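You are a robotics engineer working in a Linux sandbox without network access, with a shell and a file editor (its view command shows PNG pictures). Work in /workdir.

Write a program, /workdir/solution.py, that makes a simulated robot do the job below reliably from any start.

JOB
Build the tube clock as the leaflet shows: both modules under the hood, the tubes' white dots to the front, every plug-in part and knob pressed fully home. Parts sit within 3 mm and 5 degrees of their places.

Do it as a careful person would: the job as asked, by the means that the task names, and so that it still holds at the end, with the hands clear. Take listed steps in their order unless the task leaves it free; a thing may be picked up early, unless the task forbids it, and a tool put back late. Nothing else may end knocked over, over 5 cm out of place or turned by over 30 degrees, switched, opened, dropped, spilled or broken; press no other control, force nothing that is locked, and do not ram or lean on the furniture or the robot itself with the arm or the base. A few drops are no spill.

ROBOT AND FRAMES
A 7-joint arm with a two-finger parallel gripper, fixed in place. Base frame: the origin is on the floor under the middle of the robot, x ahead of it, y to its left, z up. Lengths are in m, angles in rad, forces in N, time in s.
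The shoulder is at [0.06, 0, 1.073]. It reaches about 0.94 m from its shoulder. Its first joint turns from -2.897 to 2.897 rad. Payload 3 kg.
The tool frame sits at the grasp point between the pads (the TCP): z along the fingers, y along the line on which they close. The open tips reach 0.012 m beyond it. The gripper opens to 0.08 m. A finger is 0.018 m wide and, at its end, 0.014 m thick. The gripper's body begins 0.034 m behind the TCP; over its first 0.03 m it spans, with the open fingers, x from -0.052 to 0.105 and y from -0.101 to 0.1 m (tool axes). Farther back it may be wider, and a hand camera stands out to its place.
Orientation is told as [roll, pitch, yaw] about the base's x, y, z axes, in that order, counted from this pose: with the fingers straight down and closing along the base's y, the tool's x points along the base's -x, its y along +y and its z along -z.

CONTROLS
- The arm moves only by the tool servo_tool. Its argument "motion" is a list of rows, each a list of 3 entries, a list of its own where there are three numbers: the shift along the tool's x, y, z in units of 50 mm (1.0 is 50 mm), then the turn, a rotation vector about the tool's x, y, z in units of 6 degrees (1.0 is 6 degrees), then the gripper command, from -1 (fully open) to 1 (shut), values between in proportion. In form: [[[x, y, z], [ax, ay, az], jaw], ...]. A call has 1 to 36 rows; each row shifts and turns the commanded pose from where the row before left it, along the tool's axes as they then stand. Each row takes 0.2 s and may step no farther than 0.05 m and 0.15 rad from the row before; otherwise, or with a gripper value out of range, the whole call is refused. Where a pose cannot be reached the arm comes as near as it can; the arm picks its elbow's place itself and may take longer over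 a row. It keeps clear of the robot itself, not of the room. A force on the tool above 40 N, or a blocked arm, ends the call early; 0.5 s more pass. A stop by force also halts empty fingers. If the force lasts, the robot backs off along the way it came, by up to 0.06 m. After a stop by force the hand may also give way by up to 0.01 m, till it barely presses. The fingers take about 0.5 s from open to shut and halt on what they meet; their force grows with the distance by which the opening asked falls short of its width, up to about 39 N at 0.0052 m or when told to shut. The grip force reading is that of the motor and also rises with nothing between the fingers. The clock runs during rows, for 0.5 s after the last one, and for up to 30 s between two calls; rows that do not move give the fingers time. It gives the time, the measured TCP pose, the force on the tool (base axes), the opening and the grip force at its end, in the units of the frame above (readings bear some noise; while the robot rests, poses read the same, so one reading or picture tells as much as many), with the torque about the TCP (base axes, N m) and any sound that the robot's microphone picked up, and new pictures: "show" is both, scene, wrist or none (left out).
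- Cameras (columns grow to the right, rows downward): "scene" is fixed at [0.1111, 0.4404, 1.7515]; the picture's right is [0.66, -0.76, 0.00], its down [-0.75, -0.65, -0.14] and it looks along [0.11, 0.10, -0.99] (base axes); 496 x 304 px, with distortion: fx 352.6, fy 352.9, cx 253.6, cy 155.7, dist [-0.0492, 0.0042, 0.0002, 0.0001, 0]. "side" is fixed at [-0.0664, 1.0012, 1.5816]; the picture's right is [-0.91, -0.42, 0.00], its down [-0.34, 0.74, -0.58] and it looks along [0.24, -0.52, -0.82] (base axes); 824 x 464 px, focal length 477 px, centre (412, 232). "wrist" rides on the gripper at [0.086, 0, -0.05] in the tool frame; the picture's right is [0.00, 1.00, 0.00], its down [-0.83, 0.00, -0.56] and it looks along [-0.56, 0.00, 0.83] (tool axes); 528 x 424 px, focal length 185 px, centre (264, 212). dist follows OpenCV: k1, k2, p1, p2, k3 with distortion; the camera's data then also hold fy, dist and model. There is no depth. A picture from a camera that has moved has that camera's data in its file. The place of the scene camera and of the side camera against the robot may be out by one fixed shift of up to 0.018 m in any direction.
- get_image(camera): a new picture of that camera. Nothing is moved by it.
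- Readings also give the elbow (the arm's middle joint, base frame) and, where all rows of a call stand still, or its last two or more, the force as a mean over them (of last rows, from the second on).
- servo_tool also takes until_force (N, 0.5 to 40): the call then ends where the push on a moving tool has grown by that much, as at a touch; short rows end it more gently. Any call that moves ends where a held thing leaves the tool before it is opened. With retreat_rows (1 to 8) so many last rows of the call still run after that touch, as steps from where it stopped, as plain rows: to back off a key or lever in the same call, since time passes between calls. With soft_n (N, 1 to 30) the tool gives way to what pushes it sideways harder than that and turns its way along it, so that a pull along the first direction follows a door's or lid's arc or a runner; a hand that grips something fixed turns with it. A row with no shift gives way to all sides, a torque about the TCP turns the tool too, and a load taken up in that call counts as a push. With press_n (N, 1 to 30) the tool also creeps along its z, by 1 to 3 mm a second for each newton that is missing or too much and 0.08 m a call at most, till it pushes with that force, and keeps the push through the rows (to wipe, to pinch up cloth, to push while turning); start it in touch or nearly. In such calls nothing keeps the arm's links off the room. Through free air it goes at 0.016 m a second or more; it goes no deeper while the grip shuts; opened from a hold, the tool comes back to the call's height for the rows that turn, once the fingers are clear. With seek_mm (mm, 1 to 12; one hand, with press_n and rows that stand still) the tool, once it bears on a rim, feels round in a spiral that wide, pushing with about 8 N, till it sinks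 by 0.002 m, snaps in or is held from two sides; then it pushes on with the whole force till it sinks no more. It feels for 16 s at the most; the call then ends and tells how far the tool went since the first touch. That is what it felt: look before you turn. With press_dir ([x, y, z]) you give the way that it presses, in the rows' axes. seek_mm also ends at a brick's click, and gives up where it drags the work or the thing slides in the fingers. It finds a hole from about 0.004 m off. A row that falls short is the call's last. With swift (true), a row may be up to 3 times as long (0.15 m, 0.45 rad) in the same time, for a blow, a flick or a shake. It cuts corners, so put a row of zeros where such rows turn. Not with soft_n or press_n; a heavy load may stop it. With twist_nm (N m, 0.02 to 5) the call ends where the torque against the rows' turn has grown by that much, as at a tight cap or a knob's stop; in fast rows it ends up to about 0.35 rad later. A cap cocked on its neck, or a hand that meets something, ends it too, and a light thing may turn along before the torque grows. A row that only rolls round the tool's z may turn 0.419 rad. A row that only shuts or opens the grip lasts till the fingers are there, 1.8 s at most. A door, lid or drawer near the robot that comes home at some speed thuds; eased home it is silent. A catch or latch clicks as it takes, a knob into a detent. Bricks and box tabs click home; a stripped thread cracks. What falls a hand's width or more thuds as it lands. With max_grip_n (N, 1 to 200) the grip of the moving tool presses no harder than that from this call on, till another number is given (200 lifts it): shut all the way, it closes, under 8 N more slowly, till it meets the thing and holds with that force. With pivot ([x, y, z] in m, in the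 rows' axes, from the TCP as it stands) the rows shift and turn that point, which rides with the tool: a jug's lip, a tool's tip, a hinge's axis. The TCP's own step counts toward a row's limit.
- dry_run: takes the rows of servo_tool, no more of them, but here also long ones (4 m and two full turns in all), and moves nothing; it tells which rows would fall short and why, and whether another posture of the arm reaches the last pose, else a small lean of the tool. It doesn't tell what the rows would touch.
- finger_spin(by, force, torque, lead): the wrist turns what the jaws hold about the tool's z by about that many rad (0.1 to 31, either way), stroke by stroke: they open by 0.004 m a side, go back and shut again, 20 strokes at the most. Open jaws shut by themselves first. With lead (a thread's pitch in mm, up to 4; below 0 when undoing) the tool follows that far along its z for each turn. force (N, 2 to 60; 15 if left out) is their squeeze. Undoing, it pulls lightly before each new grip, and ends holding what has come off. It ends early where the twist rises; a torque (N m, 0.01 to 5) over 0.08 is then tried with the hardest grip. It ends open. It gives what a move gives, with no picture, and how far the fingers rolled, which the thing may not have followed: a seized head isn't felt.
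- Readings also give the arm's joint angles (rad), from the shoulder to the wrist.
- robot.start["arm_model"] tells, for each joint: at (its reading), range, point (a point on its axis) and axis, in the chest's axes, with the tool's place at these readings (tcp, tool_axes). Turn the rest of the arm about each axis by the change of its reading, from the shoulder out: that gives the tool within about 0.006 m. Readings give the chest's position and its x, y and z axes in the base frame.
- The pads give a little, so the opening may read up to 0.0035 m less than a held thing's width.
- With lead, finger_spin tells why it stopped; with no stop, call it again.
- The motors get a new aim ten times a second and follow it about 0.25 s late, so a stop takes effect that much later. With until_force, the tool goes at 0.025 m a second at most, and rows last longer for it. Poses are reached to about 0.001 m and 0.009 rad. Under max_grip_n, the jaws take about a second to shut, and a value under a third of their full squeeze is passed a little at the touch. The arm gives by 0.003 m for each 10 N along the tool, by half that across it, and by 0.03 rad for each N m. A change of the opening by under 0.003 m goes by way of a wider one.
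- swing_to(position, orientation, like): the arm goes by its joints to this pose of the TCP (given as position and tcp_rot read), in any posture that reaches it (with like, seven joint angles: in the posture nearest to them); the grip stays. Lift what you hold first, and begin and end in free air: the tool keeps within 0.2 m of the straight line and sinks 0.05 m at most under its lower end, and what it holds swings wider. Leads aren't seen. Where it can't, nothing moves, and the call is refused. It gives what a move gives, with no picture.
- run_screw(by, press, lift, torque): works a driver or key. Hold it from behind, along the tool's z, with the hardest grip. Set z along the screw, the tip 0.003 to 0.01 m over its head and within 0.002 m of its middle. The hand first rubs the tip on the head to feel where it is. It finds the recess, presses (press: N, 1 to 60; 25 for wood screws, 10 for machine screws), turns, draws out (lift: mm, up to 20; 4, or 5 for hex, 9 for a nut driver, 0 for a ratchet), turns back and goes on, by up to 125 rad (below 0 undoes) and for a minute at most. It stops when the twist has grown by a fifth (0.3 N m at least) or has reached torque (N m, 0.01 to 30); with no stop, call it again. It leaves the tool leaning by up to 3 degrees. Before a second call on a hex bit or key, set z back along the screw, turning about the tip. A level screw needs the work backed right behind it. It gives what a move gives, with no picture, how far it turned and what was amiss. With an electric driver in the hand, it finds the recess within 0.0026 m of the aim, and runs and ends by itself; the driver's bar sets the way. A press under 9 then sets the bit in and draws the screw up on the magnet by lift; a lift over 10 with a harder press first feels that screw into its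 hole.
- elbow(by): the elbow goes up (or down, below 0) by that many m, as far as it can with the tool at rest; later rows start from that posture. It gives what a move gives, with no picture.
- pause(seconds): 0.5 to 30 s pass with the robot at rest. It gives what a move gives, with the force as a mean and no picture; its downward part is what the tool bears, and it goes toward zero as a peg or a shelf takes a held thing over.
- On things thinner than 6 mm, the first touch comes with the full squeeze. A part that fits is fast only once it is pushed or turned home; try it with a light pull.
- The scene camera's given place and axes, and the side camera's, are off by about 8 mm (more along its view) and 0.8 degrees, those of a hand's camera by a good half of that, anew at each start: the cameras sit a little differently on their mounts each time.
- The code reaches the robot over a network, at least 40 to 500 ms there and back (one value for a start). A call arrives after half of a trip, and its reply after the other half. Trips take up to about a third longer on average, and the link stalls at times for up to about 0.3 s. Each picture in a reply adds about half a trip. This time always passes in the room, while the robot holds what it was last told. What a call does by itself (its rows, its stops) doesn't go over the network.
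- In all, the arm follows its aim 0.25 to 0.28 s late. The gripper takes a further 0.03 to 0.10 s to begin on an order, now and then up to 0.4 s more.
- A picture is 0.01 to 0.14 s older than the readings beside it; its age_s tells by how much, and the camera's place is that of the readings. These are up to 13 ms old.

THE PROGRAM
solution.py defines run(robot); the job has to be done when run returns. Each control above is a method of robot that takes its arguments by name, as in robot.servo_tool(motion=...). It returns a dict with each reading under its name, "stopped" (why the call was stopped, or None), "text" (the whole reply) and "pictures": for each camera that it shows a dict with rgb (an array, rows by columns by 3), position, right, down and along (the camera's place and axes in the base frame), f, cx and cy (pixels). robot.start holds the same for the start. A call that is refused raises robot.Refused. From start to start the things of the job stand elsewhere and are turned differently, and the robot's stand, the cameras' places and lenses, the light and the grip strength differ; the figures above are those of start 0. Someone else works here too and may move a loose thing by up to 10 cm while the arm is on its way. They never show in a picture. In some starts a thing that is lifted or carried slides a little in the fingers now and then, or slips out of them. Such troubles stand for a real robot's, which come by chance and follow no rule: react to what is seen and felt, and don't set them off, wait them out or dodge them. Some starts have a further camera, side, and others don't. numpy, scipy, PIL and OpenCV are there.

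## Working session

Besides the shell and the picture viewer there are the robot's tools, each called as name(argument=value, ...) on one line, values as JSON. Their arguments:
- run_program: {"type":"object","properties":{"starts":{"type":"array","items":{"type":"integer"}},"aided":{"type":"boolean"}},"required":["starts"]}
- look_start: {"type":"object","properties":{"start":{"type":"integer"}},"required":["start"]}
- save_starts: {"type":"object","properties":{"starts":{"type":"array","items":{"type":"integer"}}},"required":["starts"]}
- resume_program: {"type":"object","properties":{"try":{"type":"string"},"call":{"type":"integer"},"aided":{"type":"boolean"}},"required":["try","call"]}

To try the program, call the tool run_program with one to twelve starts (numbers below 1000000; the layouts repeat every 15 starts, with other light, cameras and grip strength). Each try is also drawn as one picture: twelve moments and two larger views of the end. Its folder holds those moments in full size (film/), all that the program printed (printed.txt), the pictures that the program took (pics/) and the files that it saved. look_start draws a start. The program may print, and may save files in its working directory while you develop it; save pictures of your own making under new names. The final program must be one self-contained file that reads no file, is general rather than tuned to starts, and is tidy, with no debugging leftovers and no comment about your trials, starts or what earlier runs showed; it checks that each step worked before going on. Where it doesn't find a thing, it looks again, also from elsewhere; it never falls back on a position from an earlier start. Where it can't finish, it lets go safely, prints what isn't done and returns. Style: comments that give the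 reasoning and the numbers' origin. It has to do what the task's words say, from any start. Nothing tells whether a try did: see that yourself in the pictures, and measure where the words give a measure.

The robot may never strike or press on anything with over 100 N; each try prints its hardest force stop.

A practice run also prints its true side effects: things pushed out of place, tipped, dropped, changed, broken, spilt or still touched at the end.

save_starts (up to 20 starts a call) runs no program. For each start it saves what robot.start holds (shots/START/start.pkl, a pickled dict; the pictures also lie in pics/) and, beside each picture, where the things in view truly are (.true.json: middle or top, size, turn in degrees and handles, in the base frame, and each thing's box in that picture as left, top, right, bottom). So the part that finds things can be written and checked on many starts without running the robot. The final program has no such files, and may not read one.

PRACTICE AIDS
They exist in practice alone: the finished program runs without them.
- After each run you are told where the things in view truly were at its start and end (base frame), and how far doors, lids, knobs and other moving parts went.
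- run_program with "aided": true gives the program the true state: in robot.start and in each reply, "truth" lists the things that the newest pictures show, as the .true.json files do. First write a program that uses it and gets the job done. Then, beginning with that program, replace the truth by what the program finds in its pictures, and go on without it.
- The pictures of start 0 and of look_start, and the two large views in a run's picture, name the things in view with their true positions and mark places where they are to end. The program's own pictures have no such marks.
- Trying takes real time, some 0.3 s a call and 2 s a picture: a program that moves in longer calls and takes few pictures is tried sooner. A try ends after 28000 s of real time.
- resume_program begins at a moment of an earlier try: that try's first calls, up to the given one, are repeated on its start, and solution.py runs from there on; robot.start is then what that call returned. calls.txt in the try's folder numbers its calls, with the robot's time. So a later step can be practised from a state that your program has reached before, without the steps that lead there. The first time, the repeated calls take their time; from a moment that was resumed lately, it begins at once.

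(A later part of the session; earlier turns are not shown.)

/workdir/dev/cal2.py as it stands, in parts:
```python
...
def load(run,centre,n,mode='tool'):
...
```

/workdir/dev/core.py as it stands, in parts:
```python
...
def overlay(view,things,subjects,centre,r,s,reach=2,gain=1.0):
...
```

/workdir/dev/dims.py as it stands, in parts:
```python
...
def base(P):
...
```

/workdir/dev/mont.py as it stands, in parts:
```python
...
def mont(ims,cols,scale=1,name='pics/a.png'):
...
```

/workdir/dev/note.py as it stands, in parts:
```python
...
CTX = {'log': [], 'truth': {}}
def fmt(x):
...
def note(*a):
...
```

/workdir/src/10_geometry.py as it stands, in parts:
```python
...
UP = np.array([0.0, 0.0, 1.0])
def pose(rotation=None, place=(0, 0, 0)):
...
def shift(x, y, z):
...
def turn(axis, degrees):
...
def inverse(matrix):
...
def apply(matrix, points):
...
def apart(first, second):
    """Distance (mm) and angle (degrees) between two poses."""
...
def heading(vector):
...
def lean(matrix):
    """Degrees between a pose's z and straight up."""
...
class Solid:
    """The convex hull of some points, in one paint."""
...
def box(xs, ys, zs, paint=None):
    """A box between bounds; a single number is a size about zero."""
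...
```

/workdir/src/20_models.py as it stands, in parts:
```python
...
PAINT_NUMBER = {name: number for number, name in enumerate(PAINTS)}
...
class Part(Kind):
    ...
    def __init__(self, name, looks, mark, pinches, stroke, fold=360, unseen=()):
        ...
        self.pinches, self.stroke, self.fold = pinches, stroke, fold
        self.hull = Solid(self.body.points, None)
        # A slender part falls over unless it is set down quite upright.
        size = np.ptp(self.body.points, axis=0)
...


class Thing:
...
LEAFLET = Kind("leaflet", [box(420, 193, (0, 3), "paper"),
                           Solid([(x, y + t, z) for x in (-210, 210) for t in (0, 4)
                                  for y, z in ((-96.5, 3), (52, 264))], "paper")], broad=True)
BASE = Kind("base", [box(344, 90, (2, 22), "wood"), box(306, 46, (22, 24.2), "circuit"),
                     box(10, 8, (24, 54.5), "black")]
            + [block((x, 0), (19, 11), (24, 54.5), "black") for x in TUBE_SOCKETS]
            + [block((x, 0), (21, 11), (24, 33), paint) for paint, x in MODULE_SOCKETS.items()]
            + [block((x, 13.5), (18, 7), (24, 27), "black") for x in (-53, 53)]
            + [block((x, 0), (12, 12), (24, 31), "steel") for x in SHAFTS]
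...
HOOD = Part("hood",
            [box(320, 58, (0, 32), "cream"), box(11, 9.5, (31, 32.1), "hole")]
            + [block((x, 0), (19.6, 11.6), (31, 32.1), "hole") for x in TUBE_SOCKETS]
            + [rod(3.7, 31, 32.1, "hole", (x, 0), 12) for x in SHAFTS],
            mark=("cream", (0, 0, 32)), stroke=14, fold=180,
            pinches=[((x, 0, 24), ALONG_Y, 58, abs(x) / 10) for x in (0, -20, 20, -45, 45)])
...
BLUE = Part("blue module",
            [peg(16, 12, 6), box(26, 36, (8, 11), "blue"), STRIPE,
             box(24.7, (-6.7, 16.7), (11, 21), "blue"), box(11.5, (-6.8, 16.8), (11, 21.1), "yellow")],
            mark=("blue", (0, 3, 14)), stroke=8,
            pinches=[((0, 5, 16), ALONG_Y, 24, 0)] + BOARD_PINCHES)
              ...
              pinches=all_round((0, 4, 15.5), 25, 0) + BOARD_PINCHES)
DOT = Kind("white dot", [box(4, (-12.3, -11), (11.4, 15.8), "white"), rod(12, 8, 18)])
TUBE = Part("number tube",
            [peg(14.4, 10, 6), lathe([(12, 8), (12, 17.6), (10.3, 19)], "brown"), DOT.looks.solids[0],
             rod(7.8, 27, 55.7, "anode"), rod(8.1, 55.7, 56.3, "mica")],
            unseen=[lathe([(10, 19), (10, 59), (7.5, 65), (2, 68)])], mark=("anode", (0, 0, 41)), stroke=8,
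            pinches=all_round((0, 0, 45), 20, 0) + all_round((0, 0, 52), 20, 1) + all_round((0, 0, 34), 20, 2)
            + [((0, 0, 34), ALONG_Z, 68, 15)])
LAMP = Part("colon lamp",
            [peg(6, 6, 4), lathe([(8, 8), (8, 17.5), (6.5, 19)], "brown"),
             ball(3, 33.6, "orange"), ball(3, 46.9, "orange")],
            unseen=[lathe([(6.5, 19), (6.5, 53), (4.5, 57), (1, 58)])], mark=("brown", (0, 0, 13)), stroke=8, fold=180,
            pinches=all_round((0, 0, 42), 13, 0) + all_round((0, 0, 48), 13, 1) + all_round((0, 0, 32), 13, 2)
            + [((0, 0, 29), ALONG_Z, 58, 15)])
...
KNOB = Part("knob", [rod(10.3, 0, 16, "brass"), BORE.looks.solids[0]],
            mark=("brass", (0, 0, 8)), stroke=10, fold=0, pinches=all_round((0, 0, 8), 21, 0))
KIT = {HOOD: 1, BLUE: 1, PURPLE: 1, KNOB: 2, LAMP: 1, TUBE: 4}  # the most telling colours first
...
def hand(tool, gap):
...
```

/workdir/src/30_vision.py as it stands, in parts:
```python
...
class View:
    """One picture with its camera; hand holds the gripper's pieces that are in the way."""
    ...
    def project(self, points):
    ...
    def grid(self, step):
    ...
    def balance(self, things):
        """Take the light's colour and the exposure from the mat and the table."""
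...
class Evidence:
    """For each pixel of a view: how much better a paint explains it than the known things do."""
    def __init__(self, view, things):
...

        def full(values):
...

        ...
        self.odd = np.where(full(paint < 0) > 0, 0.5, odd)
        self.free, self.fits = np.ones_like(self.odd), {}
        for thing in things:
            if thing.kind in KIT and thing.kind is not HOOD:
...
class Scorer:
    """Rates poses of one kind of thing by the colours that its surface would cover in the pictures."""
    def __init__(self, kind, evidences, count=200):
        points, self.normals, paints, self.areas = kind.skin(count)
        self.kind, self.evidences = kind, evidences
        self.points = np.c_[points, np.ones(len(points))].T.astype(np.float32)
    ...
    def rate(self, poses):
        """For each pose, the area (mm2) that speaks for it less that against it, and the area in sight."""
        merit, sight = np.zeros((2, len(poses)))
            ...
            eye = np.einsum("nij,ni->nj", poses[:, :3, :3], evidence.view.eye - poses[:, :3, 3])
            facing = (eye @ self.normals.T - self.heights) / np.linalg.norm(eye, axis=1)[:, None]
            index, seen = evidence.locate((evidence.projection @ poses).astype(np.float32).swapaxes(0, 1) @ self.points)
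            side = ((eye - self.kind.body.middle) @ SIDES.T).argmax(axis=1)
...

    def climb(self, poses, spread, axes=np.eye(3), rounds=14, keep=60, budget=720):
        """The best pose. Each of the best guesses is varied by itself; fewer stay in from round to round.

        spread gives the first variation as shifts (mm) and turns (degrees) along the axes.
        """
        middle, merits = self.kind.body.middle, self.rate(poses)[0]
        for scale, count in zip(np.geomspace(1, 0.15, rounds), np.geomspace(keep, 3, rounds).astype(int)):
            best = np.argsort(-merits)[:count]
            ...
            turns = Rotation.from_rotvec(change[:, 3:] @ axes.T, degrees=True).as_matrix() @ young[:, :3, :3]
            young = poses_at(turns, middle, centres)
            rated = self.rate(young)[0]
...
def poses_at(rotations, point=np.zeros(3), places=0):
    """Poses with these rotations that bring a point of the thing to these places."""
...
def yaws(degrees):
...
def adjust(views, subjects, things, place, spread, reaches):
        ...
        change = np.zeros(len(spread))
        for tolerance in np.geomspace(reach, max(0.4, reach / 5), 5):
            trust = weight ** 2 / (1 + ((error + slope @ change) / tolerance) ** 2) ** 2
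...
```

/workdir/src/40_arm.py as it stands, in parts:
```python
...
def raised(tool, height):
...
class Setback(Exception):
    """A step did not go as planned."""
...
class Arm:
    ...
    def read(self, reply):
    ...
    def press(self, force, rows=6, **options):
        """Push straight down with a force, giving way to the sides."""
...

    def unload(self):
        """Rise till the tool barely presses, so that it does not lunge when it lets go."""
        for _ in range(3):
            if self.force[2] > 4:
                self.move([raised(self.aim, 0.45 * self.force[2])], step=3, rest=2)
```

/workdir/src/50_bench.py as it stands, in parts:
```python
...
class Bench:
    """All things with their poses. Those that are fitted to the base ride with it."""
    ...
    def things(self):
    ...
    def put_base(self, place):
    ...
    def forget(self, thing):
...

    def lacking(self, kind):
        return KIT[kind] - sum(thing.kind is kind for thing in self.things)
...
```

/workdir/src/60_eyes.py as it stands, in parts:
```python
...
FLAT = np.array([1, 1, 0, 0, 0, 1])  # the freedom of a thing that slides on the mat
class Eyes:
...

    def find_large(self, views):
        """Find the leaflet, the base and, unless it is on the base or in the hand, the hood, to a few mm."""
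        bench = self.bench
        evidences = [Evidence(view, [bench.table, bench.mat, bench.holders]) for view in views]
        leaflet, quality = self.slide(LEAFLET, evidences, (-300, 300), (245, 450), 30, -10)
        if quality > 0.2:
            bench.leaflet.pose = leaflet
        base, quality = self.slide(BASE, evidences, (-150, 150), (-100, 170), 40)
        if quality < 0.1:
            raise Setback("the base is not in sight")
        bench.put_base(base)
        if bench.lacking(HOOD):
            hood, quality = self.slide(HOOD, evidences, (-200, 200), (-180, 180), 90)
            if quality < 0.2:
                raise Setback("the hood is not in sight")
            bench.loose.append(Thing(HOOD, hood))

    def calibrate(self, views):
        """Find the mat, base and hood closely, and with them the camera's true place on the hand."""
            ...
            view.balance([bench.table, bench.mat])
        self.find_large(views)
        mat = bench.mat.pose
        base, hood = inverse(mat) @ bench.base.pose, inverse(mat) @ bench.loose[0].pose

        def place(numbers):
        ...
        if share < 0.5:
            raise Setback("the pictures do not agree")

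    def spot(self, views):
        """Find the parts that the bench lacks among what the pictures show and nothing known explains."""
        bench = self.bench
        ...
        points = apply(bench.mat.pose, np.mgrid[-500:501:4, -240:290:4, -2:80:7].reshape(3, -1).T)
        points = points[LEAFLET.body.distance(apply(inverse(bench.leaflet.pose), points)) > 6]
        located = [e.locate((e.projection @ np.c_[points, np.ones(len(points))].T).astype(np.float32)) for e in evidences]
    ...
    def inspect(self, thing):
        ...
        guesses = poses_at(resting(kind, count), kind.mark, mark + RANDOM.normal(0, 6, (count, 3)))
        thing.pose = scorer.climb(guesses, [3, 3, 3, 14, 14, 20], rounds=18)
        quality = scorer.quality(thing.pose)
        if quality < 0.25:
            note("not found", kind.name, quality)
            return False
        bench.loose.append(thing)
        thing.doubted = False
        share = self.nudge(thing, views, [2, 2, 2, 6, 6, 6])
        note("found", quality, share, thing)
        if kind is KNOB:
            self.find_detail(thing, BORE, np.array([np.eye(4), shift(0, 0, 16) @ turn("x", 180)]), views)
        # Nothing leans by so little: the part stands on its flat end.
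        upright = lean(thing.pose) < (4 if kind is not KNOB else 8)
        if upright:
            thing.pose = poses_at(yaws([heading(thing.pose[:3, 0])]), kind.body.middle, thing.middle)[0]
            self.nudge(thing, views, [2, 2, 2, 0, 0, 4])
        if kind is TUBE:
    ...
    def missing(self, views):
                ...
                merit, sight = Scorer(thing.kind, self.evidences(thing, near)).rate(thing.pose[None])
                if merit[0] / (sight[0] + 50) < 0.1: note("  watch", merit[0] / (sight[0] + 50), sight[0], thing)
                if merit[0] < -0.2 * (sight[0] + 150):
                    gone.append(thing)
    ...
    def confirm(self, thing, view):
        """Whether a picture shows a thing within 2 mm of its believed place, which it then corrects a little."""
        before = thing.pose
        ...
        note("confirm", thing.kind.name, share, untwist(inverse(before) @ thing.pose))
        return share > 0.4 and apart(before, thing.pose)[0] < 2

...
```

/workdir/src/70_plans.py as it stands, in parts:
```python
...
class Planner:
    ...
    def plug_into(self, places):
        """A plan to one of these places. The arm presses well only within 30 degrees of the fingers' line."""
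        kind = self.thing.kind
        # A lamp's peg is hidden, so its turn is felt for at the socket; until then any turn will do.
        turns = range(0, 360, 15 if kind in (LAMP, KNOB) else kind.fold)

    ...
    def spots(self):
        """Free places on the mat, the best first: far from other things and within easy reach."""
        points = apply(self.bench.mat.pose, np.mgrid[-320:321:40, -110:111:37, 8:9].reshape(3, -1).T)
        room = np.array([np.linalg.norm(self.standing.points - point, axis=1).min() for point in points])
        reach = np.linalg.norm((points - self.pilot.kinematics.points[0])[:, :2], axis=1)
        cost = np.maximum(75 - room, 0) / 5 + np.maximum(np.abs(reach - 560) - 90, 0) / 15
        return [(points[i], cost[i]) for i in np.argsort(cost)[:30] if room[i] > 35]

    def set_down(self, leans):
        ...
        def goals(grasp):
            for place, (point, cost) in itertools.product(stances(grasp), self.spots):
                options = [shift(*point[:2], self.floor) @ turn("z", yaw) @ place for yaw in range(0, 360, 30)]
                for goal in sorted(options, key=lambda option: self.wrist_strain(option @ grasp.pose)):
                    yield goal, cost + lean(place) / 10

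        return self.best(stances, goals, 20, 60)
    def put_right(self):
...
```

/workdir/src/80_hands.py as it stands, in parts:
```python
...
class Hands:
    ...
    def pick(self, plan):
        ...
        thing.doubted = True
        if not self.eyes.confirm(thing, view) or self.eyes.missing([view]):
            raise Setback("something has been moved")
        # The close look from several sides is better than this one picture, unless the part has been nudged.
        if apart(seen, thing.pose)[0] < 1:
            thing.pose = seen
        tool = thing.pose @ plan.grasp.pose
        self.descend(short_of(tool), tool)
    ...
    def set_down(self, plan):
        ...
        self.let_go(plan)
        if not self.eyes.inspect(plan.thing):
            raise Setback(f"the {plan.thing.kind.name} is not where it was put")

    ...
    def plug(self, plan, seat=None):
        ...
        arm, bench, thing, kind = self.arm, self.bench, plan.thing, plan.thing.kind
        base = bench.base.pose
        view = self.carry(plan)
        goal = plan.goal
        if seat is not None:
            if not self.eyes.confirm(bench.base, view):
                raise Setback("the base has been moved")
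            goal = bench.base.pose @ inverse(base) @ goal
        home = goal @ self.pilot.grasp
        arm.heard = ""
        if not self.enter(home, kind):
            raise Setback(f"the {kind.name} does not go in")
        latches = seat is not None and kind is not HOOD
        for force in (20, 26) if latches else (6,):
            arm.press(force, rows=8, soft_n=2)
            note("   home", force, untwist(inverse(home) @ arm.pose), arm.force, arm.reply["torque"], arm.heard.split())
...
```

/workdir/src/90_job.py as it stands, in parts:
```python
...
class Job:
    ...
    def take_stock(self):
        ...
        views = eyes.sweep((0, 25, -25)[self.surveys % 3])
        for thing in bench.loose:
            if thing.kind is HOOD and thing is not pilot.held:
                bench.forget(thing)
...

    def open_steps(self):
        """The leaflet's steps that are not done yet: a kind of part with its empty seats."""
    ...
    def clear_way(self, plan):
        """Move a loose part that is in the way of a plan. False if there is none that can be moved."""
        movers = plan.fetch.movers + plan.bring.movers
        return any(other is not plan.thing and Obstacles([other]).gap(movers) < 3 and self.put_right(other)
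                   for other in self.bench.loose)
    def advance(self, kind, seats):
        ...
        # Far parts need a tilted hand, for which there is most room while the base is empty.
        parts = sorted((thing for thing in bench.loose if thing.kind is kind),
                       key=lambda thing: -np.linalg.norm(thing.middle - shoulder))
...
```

```bash
cd /workdir/dev && cat > rep.py <<'E'
from core import *
class A: pass
KINDS={k.name:k for k in KIT}
class Log:
    def __init__(s,run):
        s.D=pickle.load(open(glob.glob(f'/workdir/runs/{run}*')[0]+'/log.pkl','rb')); s.L=s.D['log']
    def state(s,i):
        l=s.L[i]; b=Bench(l['mat']); b.leaflet.pose=l['leaflet']; b.base.pose=l['base']; e=Eyes.__new__(Eyes); e.bench=b; e.mount=l['mount']; e.pilot=A(); e.pilot.held=None
        for n,P,f,h in l['things']:
            t=Thing(KINDS[n],P)
            if f: b.fitted[t]=inverse(b.base.pose)@P
            else: b.loose.append(t)
            if h: e.pilot.held=t; e.pilot.grasp=inverse(P)@l['T']
        s.e,s.b=e,b; CTX['bench']=b; s.truth(i); return e,b
    def truth(s,i): CTX['truth']=dict(enumerate(s.L[i]['truth'] or []))
    def view(s,i):
        l=s.L[i]; v=View(l['pic'],l['T'],hand(l['T'],l['gap'])); v.pose=l['T']@s.e.mount; v.balance(s.b.things); return v
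def show(ims,cols,scale=1): mont(ims,cols,scale,'/workdir/pics/a.png')
E
cat > t2.py <<'E'
from rep import *
G=Log('013'); ims=[]
for i in (37,40,43):
    e,b=G.state(i); v=G.view(i); ims.append(overlay(v,b.things,[e.pilot.held,b.base],(264,250),(110,130),2))
e,b=G.state(36)
for i,k in ((28,5),(35,7),(29,6)):
    v=G.view(i); t=min(b.loose,key=lambda t:np.linalg.norm(v.project(t.middle)-v.centre)); print(fmt(t)); ims.append(overlay(v,b.things,[t],(264,205),(44,30),5))
show(ims,3)
print(fmt(b.leaflet.pose[:3,3]),heading(b.leaflet.pose[:3,0]))
E
OMP_NUM_THREADS=1 python3 t2.py
```

```text
<number (-300.2 70.2 2.1) t0.0 y1.7 err(-0.6 -0.3 -0.2) t0 y0>
<number (229.7 70.1 2.1) t0.0 y1.5 err(0.11 0.12 -0.17) t0 y0>
<number (-234.1 63.7 -20.3) t7.4 y-162.7 err(-3.1 -2.4 -22.9) t0 y0>
(636.9 569.1 739.5) -31.772012434031836
```

View /workdir/pics/a.png

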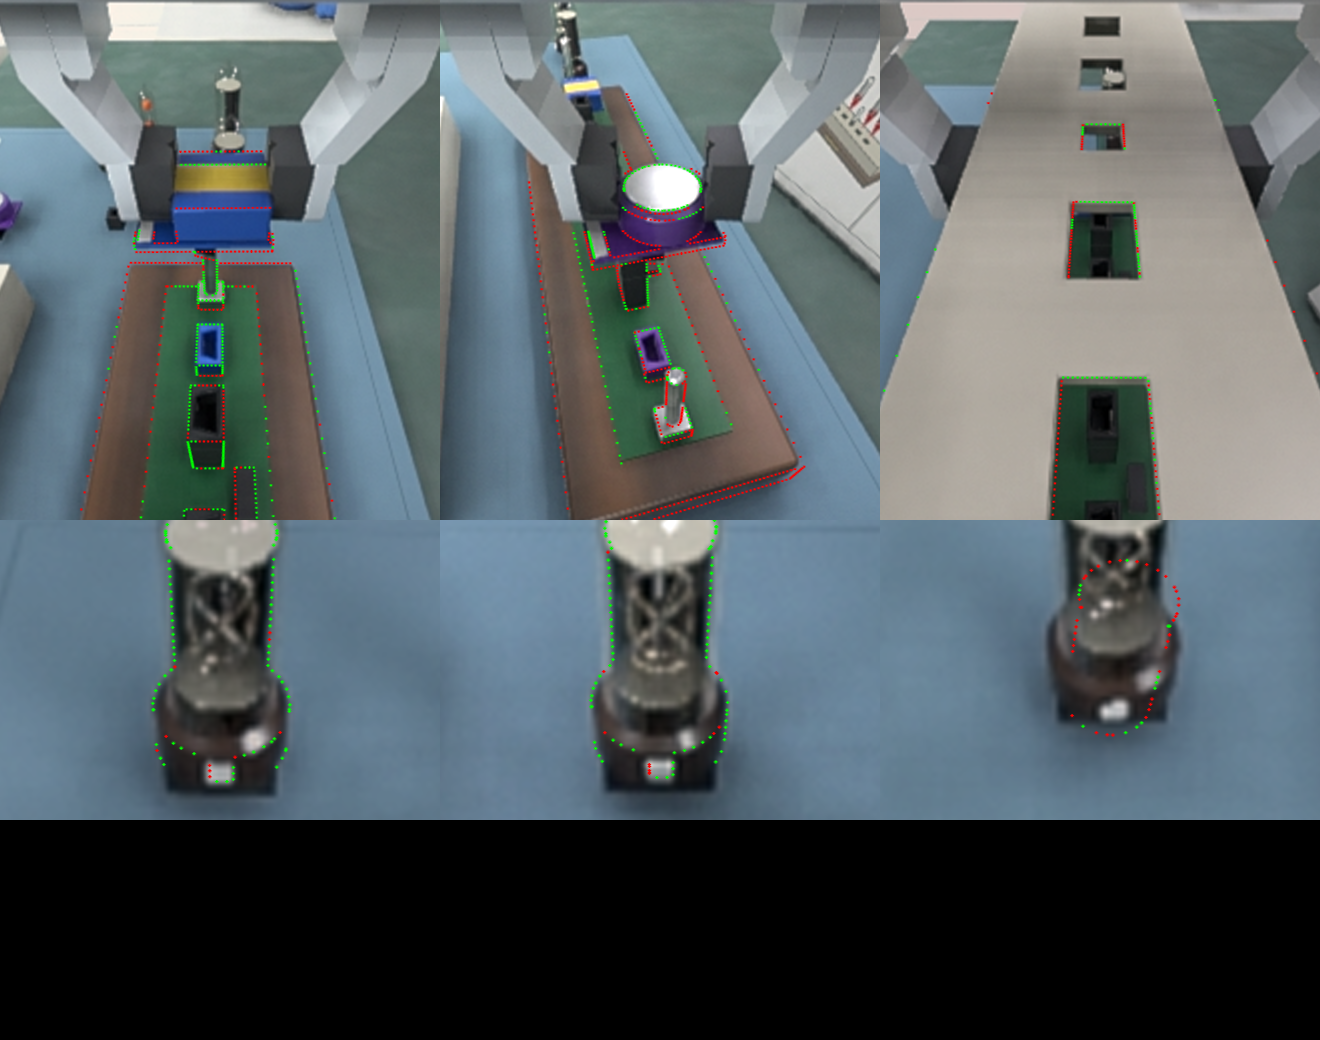

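```bash
cd /workdir/dev && sed -n 1,200p dims.py | cut -c1-220
```

```text
from cal2 import *
from scipy.optimize import least_squares
def keyed(back,front,d,z,paint,at=(0,0)):
    return Solid([(at[0]+s*w/2,at[1]+y,h) for w,y in((back,d/2),(front,-d/2)) for s in(-1,1) for h in z],paint)
def base(P):
    S=[box(P['wl'],P['ww'],(0,P['wh']),'wood'),box(P['pl'],P['pw'],(P['wh'],P['ph']),'circuit')]
    for s in(-1,1):
        for u in(P['t1'],P['t2']): S+=[box(about(s*u,P['sw']),P['sd'],(P['ph'],P['sh']),'black')]
        S+=[box(about(s*P['mu'],P['mw']),P['md'],(P['ph'],P['mh']),'blue' if s<0 else 'purple')]
        S+=[box(about(s*P['ku'],P['bw']),P['bw'],(P['ph'],P['bh']),'steel'),rod(P['kr'],P['bh'],P['kh'],'steel',(s*P['ku'],0),12)]
        S+=[box(about(s*P['cu'],P['cw']),about(P['cv'],P['cd']),(P['ph'],P['ch']),'black')]
    return S+[box(P['lw'],P['ld'],(P['ph'],P['lh']),'black')]
BP=dict(wl=344,ww=90,wh=22,pl=304,pw=46,ph=23.6,t1=34,t2=72,sw=19,sd=11,sh=54,mu=112,mw=21,md=11,mh=32,ku=143,bw=12,bh=30,kr=3,kh=65,cu=52,cw=18,cv=15,cd=7,ch=26,lw=10,ld=8,lh=54)
def hood(P):
    return [box(P['l'],P['w'],(0,P['h']),'cream')]+[box(about(s*u,P['a']),P['b'],(31,P['h']+.02),'hole') for s in(-1,1) for u in(P['t1'],P['t2'])]+[box(P['c'],P['d'],(31,P['h']+.02),'hole')]+[rod(P['r'],31,P['h']+.02,'ho
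HP=dict(l=320,w=58,h=32,a=19.6,b=11.6,t1=34,t2=72,c=11,d=9.5,r=3.7,ku=144)
def blue(P):
    return [box(P['w'],(P['f'],P['b']),(8,P['t']),'blue'),box(P['bw'],(P['bf'],P['bb']),(P['t'],P['h']),'blue'),box(P['yw'],(P['bf']-.2,P['bb']+.2),(P['t'],P['h']+.2),'yellow'),box(P['sw'],(P['sf'],P['sb']),(9,P['t']+.1)
UP_=dict(w=26,f=-18,b=18,t=9.6,bw=24,bf=-8,bb=16,h=21,yw=11,sw=24,sf=-16.5,sb=-12.5,hw=21,hv=0,hd=11)
def purple(P):
    return [box(P['w'],(P['f'],P['b']),(8,P['t']),'purple'),rod(P['r'],P['t'],P['h'],'purple',(0,P['v'])),rod(P['r2'],P['t'],P['h2'],'white',(0,P['v'])),box(P['sw'],(P['sf'],P['sb']),(9,P['t']+.1),'white'),box(P['hw'],ab
PP=dict(w=26,f=-18,b=18,t=9.6,r=12,h=18,v=4,r2=10,h2=20,sw=24,sf=-16.5,sb=-12.5,hw=21,hv=0,hd=11)
def tube(P):
    return [keyed(P['pb'],P['pf'],P['pd'],(P['p0'],8),'black'),lathe([(P['r'],P['z0']),(P['r'],P['z1']),(P['r2'],P['z2'])],'brown'),rod(P['ra'],P['a0'],P['a1'],'anode'),rod(P['rm'],P['a1'],P['a1']+.6,'mica'),box(P['dw'],
TP=dict(pb=14,pf=10,pd=6,p0=0,r=12,z0=8,z1=17,r2=10.3,z2=19,ra=8,a0=25,a1=55,rm=8.3,dw=5,dr=12.5,d0=10,d1=15)
def lamp(P):
    return [box(P['pw'],P['pd'],(P['p0'],8),'black'),lathe([(P['r'],P['z0']),(P['r'],P['z1']),(P['r2'],P['z2'])],'brown'),ball(P['rb'],P['b1'],'orange'),ball(P['rb'],P['b2'],'orange')]
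LP=dict(pw=6,pd=4,p0=0,r=8,z0=8,z1=17,r2=6.5,z2=19,rb=3.2,b1=33,b2=46)
def knob(P): return [lathe([(P['r'],0),(P['r'],P['z1']),(P['r2'],P['h'])],'brass')]
KP=dict(r=10,z1=15,r2=9,h=16)
def holder(P): return [box(P['w'],P['d'],(0,P['h']),'black')]
def fit(build,P,insts,sig=1.0):
    """insts: (pose, views, other things, pose spread)"""
    keys=list(P); n=len(keys); x=np.zeros(n+6*len(insts))
    spread=np.r_[[sig]*n,np.concatenate([i[3] for i in insts])]
    par=lambda x:{k:P[k]+d for k,d in zip(keys,x)}
    for reach in(5,3,2,2,2):
        K=Kind('x',build(par(x))); G=[]; off=np.cumsum([0]+[len(s.points) for s in K.looks.solids])
        allE=np.vstack([s.edges[:,:2]+o for s,o in zip(K.looks.solids,off)])
        for j,(T,views,others,_) in enumerate(insts):
            t=Thing(K,T@twist(x[n+6*j:n+6*j+6]))
            for v in views:
                e=Edges(v,t,others+[t],reach)
                if not len(e.points): continue
                a,b=K.looks.ends[:,0],K.looks.ends[:,1]; d=b-a
                s=np.clip(((e.points[:,None]-a)*d).sum(2)/(d*d).sum(1),0,1)
                dist=np.linalg.norm(a+s[...,None]*d-e.points[:,None],axis=2)+1e3*(K.looks.owner!=e.owner[:,None]); k=dist.argmin(1)
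                G.append((j,v,e,allE[k],s[np.arange(len(k)),k][:,None]))
        def res(x):
            pts=np.vstack([s.points for s in build(par(x))]); r=[]
            for j,v,e,ij,s in G:
                X=pts[ij[:,0]]*(1-s)+pts[ij[:,1]]*s
                r.append(((v.project(apply(insts[j][0]@twist(x[n+6*j:n+6*j+6]),X))-e.target)*e.across).sum(1)*e.weight/2)
            return np.r_[np.concatenate(r),x/spread]
        r=least_squares(res,x,loss='cauchy',f_scale=reach/3,max_nfev=8,diff_step=None); x=r.x
    sd=np.sqrt(np.diag(np.linalg.pinv(r.jac.T@r.jac)))
    print(build.__name__,' '.join(f'{k}={v:.1f}'+('?' if s>.3 else '') for (k,v),s in zip(par(x).items(),sd)),'| poses',x[n:].reshape(-1,6).round(1).tolist())
    return Kind('x',build(par(x))),[T@twist(x[n+6*j:n+6*j+6]) for j,(T,*_) in enumerate(insts)]
L,V,th=load('runs/007_start1/log.pkl',(318.2,417.2,750),9); M=th[1].pose
L0,V0,th0=load('runs/004_start0/log.pkl',(247.49,558.6,750),10); M0=th0[1].pose
L3,V3,th3=load('runs/003_start1/log.pkl',(318.2,417.2,750),11); M3=th3[1].pose
FL=[.5,.5,.01,.01,.01,.3]; FX=[.01]*6
fit(hood,HP,[(th[2].pose,V[:9],th[:2],FL),(th0[2].pose,V0[:10],th0[:2],FL)])
K,(B,B0)=fit(base,BP,[(M@shift(0,60,0),V[:13],th,FL),(M0@shift(0,60,0),V0[:10],th0,FL)]); th.append(Thing(K,B)); th0.append(Thing(K,B0))
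ims=[]
K,(T,)=fit(blue,UP_,[(M@shift(225,-86,2),V[22:26],th,[1,.01,.01,.01,.01,1])],1.5); t=Thing(K,T); ims+=[overlay(V[i],th+[t],[t],T[:3,3]+[0,0,10],40,3.3) for i in(22,23)]
K,(T,)=fit(purple,PP,[(M@shift(-225,-86,2),V[26:30],th,[1,.01,.01,.01,.01,1])],1.5); t=Thing(K,T); ims+=[overlay(V[i],th+[t],[t],T[:3,3]+[0,0,10],40,3.3) for i in(27,29)]
lying=M0@shift(304,9,11)@turn('z',-1)@turn('x',93)@turn('z',90)@shift(0,0,-34)
K,Ts=fit(tube,TP,[(M@shift(300,70,2),V[30:33],th,FL),(M3@shift(300,70,2),[V3[13]],th3,FL),(M3@shift(230,70,2),[V3[13]],th3,FL),(lying,V0[16:20],th0,[2,2,2,4,4,10])],1.5)
t=Thing(K,Ts[0]); ims+=[overlay(V[30],th+[t],[t],Ts[0][:3,3]+[0,0,35],66,2)]
t=Thing(K,Ts[3]); ims+=[overlay(V0[18],th0+[t],[t],apply(Ts[3],[0,0,30]),66,2)]
K,Ts=fit(lamp,LP,[(M0@shift(-388,-61,-10)@turn('z',25),V0[12:15],th0,[1,1,.3,.01,.01,1]),(M@shift(-296,15,0)@turn('z',-44),V[17:19],th,[1,1,.01,.01,.01,1]),(M3@shift(-296,15,0)@turn('z',-44),[V3[15]],th3,[1,1,.01,.01,.01
t=Thing(K,Ts[0]); ims+=[overlay(V0[i],th0+[t],[t],Ts[0][:3,3]+[0,0,28],66,2) for i in(12,14)]
K,Ts=fit(knob,KP,[(M0@shift(282,-4,0),V0[16:20],th0,[2,2,.01,.01,.01,.01]),(M0@shift(-316,-10,0),V0[20:22],th0,[2,2,.01,.01,.01,.01])])
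fit(holder,dict(w=19,d=11,h=10),[(M0@shift(300,70,0),V0[15:20],th0,[1,1,.01,.01,.01,.1])])
fit(holder,dict(w=10,d=8,h=10),[(M@shift(-229,-6,0),[V[13],V[26],V[27],V[28],V[29]],th,[3,3,.01,.01,.01,.1])])
mont(ims,4)
```

```bash
cd /workdir && python3 - <<'E'
def edit(p,*pairs):
    s=open(p).read()
    for a,b in pairs:
        assert a in s,(p,a)
        s=s.replace(a,b)
    open(p,'w').write(s)
def between(p,a,b,new):
    s=open(p).read(); i=s.index(a); j=s.index(b,i) if b else len(s); open(p,'w').write(s[:i]+new+s[j:])
open('dev/ed.py','w').write('''def edit(p,*pairs):
    p='/workdir/src/'+p; s=open(p).read()
    for a,b in pairs:
        assert a in s,(p,a)
        s=s.replace(a,b)
    open(p,'w').write(s)
def between(p,a,b,new):
    p='/workdir/src/'+p; s=open(p).read(); i=s.index(a); j=s.index(b,i) if b else len(s); open(p,'w').write(s[:i]+new+s[j:])
''')
edit('src/30_vision.py',
('''        self.free, self.fits = np.ones_like(self.odd), {}
''','''        # The leaflet's print has all colours, so it speaks for nothing.
        self.free, self.fits = 1 - full(paint == PAINT_NUMBER["paper"]), {}
'''),
('''        """For each pose, the area (mm2) that speaks for it less that against it, and the area in sight."""''',
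'''        """For each pose, the area that speaks for it less that against it, and the area in sight.

        Areas count as large as they show: in mm2 at a distance of 150 mm.
        """'''),
('''            facing = (eye @ self.normals.T - self.heights) / np.linalg.norm(eye, axis=1)[:, None]
''','''            distance = np.linalg.norm(eye - self.kind.body.middle, axis=1)[:, None]
            facing = (eye @ self.normals.T - self.heights) / distance * (150 / distance if self.small else 1) ** 2
'''),
("self.kind, self.evidences = kind, evidences","self.kind, self.evidences, self.small = kind, evidences, kind.body.radius < 50"),
("rounds=14, keep=60, budget=720):","rounds=14, keep=60, budget=720, mend=lambda poses: poses):"),
("along the axes.\n","along the axes.\n        mend makes impossible poses possible.\n"),
("        middle, merits = self.kind.body.middle, self.rate(poses)[0]\n","        poses = mend(poses)\n        middle, merits = self.kind.body.middle, self.rate(poses)[0]\n"),
("young = poses_at(turns, middle, centres)","young = mend(poses_at(turns, middle, centres))"),
("np.geomspace(reach, max(0.4, reach / 5), 5)","np.geomspace(reach, max(1.0, reach / 4), 5)"),
)
edit('src/20_models.py',("box(4, (-12.3, -11), (11.4, 15.8)","box(4.6, (-12.3, -11), (11.3, 15.9)"),("stroke=14, fold=180,","stroke=14,"))
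edit('src/50_bench.py',('''    def lacking(self, kind):''','''    def lift_out(self, kind, poses):
        """Raise poses that reach into the mat or the table."""
        corners = (inverse(self.mat.pose) @ poses)[:, :3] @ np.c_[kind.hull.points, np.ones(len(kind.hull.points))].T
        on_mat = (np.abs(corners[:, 0]) < 358) & (np.abs(corners[:, 1]) < 148)
        poses[:, 2, 3] += np.maximum((np.where(on_mat, -1, -11) - corners[:, 2]).max(axis=1), 0)
        return poses

    def lacking(self, kind):'''))
edit('src/20_models.py',("        self.hull = Solid(self.body.points, None)\n","        self.hull = Solid(self.body.points[ConvexHull(self.body.points).vertices], None)\n"))
between('src/40_arm.py','    def unload(self):',None,'''    def unload(self):
        """Ease a push off, so that the tool does not lunge when it lets go."""
        if self.force[2] > 4:
            self.press(2, rows=9, soft_n=1)
''')
between('src/60_eyes.py','    def find_large(','    def calibrate(','''    def find_base(self, views):
        """Find the base anywhere near the mat's middle; once the hood is on, that shows more of it."""
        bench = self.bench
        evidences = [Evidence(view, [bench.table, bench.mat, bench.holders, bench.leaflet]) for view in views]
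        kind, height = next(((HOOD, seat[2, 3]) for thing, seat in bench.fitted.items() if thing.kind is HOOD), (BASE, 0))
        place, quality = self.slide(kind, evidences, (-150, 150), (-100, 170), 40, height)
        note("base", quality)
        if quality < 0.1:
            raise Setback("the base is not in sight")
        bench.put_base(raised(place, -height))

    def find_hood(self, views):
        """Find the hood on the table or, however it leans, on other things."""
        bench = self.bench
        evidences = [Evidence(view, bench.things) for view in views]
        scorer, lift_out = Scorer(HOOD, evidences, 400), functools.partial(bench.lift_out, HOOD)
        # Its ends look alike; a turn of under 90 degrees keeps the side in front that was there.
        flat = [self.slide(HOOD, evidences, (-330, 330), (-200, 200), 85, height)[0] for height in (0, 0, 35)]
        hood = Thing(HOOD, scorer.climb(np.repeat(flat, 6, axis=0), [6, 6, 6, 8, 3, 2], keep=18, budget=180, mend=lift_out))
        note("hood", scorer.quality(hood.pose), hood)
        if scorer.quality(hood.pose) < 0.3:
            raise Setback("the hood is not in sight")
        bench.loose.append(hood)
        self.nudge(hood, views, [5, 5, 5, 5, 2, 2], reaches=(5, 3, 2))
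        if self.stand_up(hood, 5):
            self.nudge(hood, views, [2, 2, 2, 0, 0, 1])
        note("hood", hood)

    def stand_up(self, thing, within):
        """A thing that seems to lean by only a little stands on its flat end. True if this one does."""
        upright = lean(thing.pose) < within
        if upright:
            thing.pose = poses_at(yaws([heading(thing.pose[:3, 0])]), thing.kind.body.middle, thing.middle)[0]
        return upright

''')
edit('src/60_eyes.py',
('''        self.find_large(views)
        mat = bench.mat.pose
        base, hood = inverse(mat) @ bench.base.pose, inverse(mat) @ bench.loose[0].pose
''','''        evidences = [Evidence(view, [bench.table, bench.mat, bench.holders]) for view in views]
        leaflet, quality = self.slide(LEAFLET, evidences, (-300, 300), (245, 450), 30, -10)
        if quality > 0.2:
            bench.leaflet.pose = leaflet
        self.find_base(views)
        hood, quality = self.slide(HOOD, evidences, (-150, 150), (-150, 120), 60)
        if quality < 0.2:
            raise Setback("the hood is not in sight")
        bench.loose = [Thing(HOOD, hood)]
        mat = bench.mat.pose
        base, hood = inverse(mat) @ bench.base.pose, inverse(mat) @ hood
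'''),
('''            raise Setback("the pictures do not agree")
''','''            raise Setback("the pictures do not agree")
        self.nudge(bench.leaflet, views, FLAT * [8, 8, 0, 0, 0, 3], reaches=(8, 5, 3))
        note("leaflet", bench.leaflet)
'''),
("points)) > 6]","points)) > 10]"),
('''        thing.pose = scorer.climb(guesses, [3, 3, 3, 14, 14, 20], rounds=18)
        quality = scorer.quality(thing.pose)
        if quality < 0.25:
            note("not found", kind.name, quality)
            return False
        bench.loose.append(thing)
        thing.doubted = False
        share = self.nudge(thing, views, [2, 2, 2, 6, 6, 6])
        note("found", quality, share, thing)
''','''        thing.pose = scorer.climb(guesses, [3, 3, 3, 14, 14, 20], rounds=18, mend=functools.partial(bench.lift_out, kind))
        quality, thing.doubted = scorer.quality(thing.pose), False
        bench.loose.append(thing)
        share = self.nudge(thing, views, [2, 2, 2, 6, 6, 6])
        note("found", quality, share, thing)
        if quality < 0.25 or share < 0.45:
            bench.forget(thing)
            return False
'''),
('''        # Nothing leans by so little: the part stands on its flat end.
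        upright = lean(thing.pose) < (4 if kind is not KNOB else 8)
        if upright:
            thing.pose = poses_at(yaws([heading(thing.pose[:3, 0])]), kind.body.middle, thing.middle)[0]
''','''        upright = self.stand_up(thing, 8 if kind is KNOB else 4)
        if upright:
'''),
('''                if merit[0] / (sight[0] + 50) < 0.1: note("  watch", merit[0] / (sight[0] + 50), sight[0], thing)
                if merit[0] < -0.2 * (sight[0] + 150):''','''                if merit[0] < 0: note("  watch", merit[0] / (sight[0] + 50), sight[0], thing)
                if merit[0] < -0.25 * (sight[0] + 50):'''),
('''        """Whether a picture shows a thing within 2 mm of its believed place, which it then corrects a little."""''',
'''        """Whether a picture shows a thing within 3 mm of its believed place, which it then corrects."""'''),
("apart(before, thing.pose)[0] < 2","apart(before, thing.pose)[0] < 3"),
)
edit('src/70_plans.py',
('''                options = [shift(*point[:2], self.floor) @ turn("z", yaw) @ place for yaw in range(0, 360, 30)]
                for goal in sorted(options, key=lambda option: self.wrist_strain(option @ grasp.pose)):
                    yield goal, cost + lean(place) / 10
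''','''                options = [shift(*point[:2], 0) @ turn("z", yaw) @ place for yaw in range(0, 360, 30)]
                # All of it comes to rest on the mat, and the hood keeps its front to the front.
                options = [mat @ option for option in options if (kind is not HOOD or option[0, 0] > 0.8)
                           and (np.abs(apply(option, kind.hull.points)[:, :2]) < (350, 145)).all()]
                for goal in sorted(options, key=lambda option: self.wrist_strain(option @ grasp.pose)):
                    yield goal, cost + lean(place) / 10
'''),
("        kind = self.thing.kind\n\n        @functools.cache","        kind, mat = self.thing.kind, self.bench.mat.pose\n\n        @functools.cache"),
('''        points = apply(self.bench.mat.pose, np.mgrid[-320:321:40, -110:111:37, 8:9].reshape(3, -1).T)
''','''        grid = np.mgrid[-320:321:40, -110:111:37, 8:9].reshape(3, -1).T
        points = apply(self.bench.mat.pose, grid)
'''),
("return [(points[i], cost[i]) for","return [(grid[i], cost[i]) for"),
('''"""Free places on the mat, the best''','''"""Free places in the mat's frame, the best'''),
)
edit('src/80_hands.py',
('''        if not self.eyes.confirm(thing, view) or self.eyes.missing([view]):
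            raise Setback("something has been moved")
''','''        if not self.eyes.confirm(thing, view) or self.eyes.missing([view]):
            raise Setback("something has been moved")
        # In the hand the hood will hide the base, so this is the last look at that.
        if thing.kind is HOOD and not self.eyes.confirm(self.bench.base, view):
            raise Setback("the base has been moved")
'''),
('''            if not self.eyes.confirm(bench.base, view):
                raise Setback("the base has been moved")
            goal =''','''            if kind is not HOOD and not self.eyes.confirm(bench.base, view):
                raise Setback("the base has been moved")
            goal ='''),
('''        if not self.eyes.inspect(plan.thing):
''','''        if plan.thing.kind is HOOD:
            self.bench.forget(plan.thing)
            self.eyes.find_hood(self.eyes.sweep())
        elif not self.eyes.inspect(plan.thing):
'''),
)
between('src/90_job.py','''        for thing in bench.loose:
            if thing.kind is HOOD''','    def open_steps','''        base = bench.base.pose
        eyes.find_base(views)
        eyes.nudge(bench.base, views, FLAT * [5, 5, 0, 0, 0, 2], reaches=(5, 3, 2, 2))
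        for thing in eyes.missing(views) + [thing for thing in bench.loose if thing.doubted or thing.kind is HOOD]:
            if thing is not pilot.held:
                bench.forget(thing)
        if bench.lacking(HOOD):
            eyes.find_hood(views)
        eyes.spot(views)
        # Unless the base's move explains the setback, a fresh grasp is the best cure.
        if pilot.held and apart(base, bench.base.pose)[0] < 3:
            self.put_right(pilot.held)

''')
edit('src/90_job.py',("(thing for thing in bench.loose if thing.kind is kind),","(thing for thing in bench.loose if thing.kind is kind and self.pilot.held in (None, thing)),"),
("movers = plan.fetch.movers + plan.bring.movers","movers = plan.bring.movers + (plan.fetch.movers if plan.fetch else [])"),
("return any(other is not plan.thing and","return not self.pilot.held and any(other is not plan.thing and"))
E
cd dev && cat > t2.py <<'E'
from rep import *
G=Log('013'); ims=[]
for i in (37,40,43):
    e,b=G.state(i); v=G.view(i); e.check_grasp(v); e.confirm(b.base,v)
for i,k in ((7,BLUE),(19,LAMP),(22,TUBE),(25,TUBE),(29,TUBE),(32,TUBE)):
    e,b=G.state(i); it=iter([G.view(i+j) for j in range(4)]); e.look=lambda *a:next(it); G.truth(i)
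    v=G.view(i); c=apply(v.pose,UP*150); e.inspect(Thing(k,shift(*(c-k.mark))))
e,b=G.state(7); V=[G.view(i) for i in range(7)]; e.nudge(b.leaflet,V,FLAT*[8,8,0,0,0,3],reaches=(8,5,3)); G.truth(0); print(fmt(b.leaflet))
b.loose=[]; t=time.time(); e.find_base(V); print(fmt(b.base),time.time()-t); e.find_hood(V); print(time.time()-t)
E
OMP_NUM_THREADS=1 python3 t2.py
```

```text
 in hand 0.75 0.37 (-1.1 0.1 0.6 0 4.2 0.1)
 in hand 0.60 0.39 (-8.6 -0.3 3.4 0 -7.7 -0.1)
 confirm base 0.66 (0.08 0.08 0 0 0 0.04)
 in hand 0.65 0.60 (-1.2 0.3 0.6 -0.2 0.9 0.2)
 in hand 0.55 0.60 (-1.1 0.3 0.5 -0.1 1.5 0.1)
 confirm base 0.59 (-1.4 -0.6 0 0 0 0.1)
 in hand 0.89 0.68 (0.15 0.21 0.14 0.28 -0.07 -0.02)
 in hand 0.08 0.64 (-0.5 -0.1 17.3 -0.1 -38.8 0)
 confirm base 0.00 (0 0 0 0 0 0)
 found 0.50 0.71 <blue (224.5 -85.2 2.8) t1.0 y0.2 err(0 -0.1 1.1) t0 y0>
   fine <blue (224.9 -85.1 2.8) t0.0 y-0.0 err(0.1 -0.2 1.1) t0 y0>
 found 0.02 0.15 <colon (144.6 270.7 75.7) t27.6 y138.5 err(504.2 -135.9 72.2) t0 y-44>
 found 0.03 0.15 <number (233.8 278.3 34.6) t40.7 y80.4 err(133 158.4 24.2) t0 y0>
 found 0.42 0.86 <number (-300 70.5 2.4) t0.2 y152.9 err(-0.2 -0.14 0.13) t0 y0>
   detail 5.23 -11.30 9.37
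   detail 6.12 -9.28 11.14
   fine <number (-300.2 70.3 2) t0.0 y0.1 err(-0.6 -0.2 -0.3) t0 y0>
 found 0.44 0.83 <number (-230.3 70.2 2.1) t0.2 y147.6 err(0.15 0.36 -0.18) t0 y0>
   detail 5.38 -12.57 10.24
   detail 0.00 0.00 0.00
   fine <number (-230.1 70.2 2.1) t0.0 y-0.5 err(-0.05 0.21 -0.11) t0 y0>
 found 0.39 0.87 <number (229.8 70.2 2.3) t0.1 y147.0 err(0.49 0.21 0.02) t0 y0>
   detail 3.33 -13.93 9.43
   detail 6.05 -12.29 11.17
   fine <number (229.6 70.1 2) t0.0 y0.3 err(0.12 0.16 -0.28) t0 y0>
<leaflet (116.2 328.5 -10.3) t0.0 y10.9>
 base 0.62
<base (0.6 60.4 0) t0.0 y0.4 err(0.3 -0.7 0.7) t0 y0> 6.979037761688232
 hood 0.85 <hood (-0.3 -70.1 0) t0.4 y0.0 err(-0.44 -0.41 -0.17) t0 y0>
 hood <hood (0 -69.9 0.1) t0.0 y0.0 err(-0.2 -0.5 -0.1) t0 y0>
13.660120964050293
```

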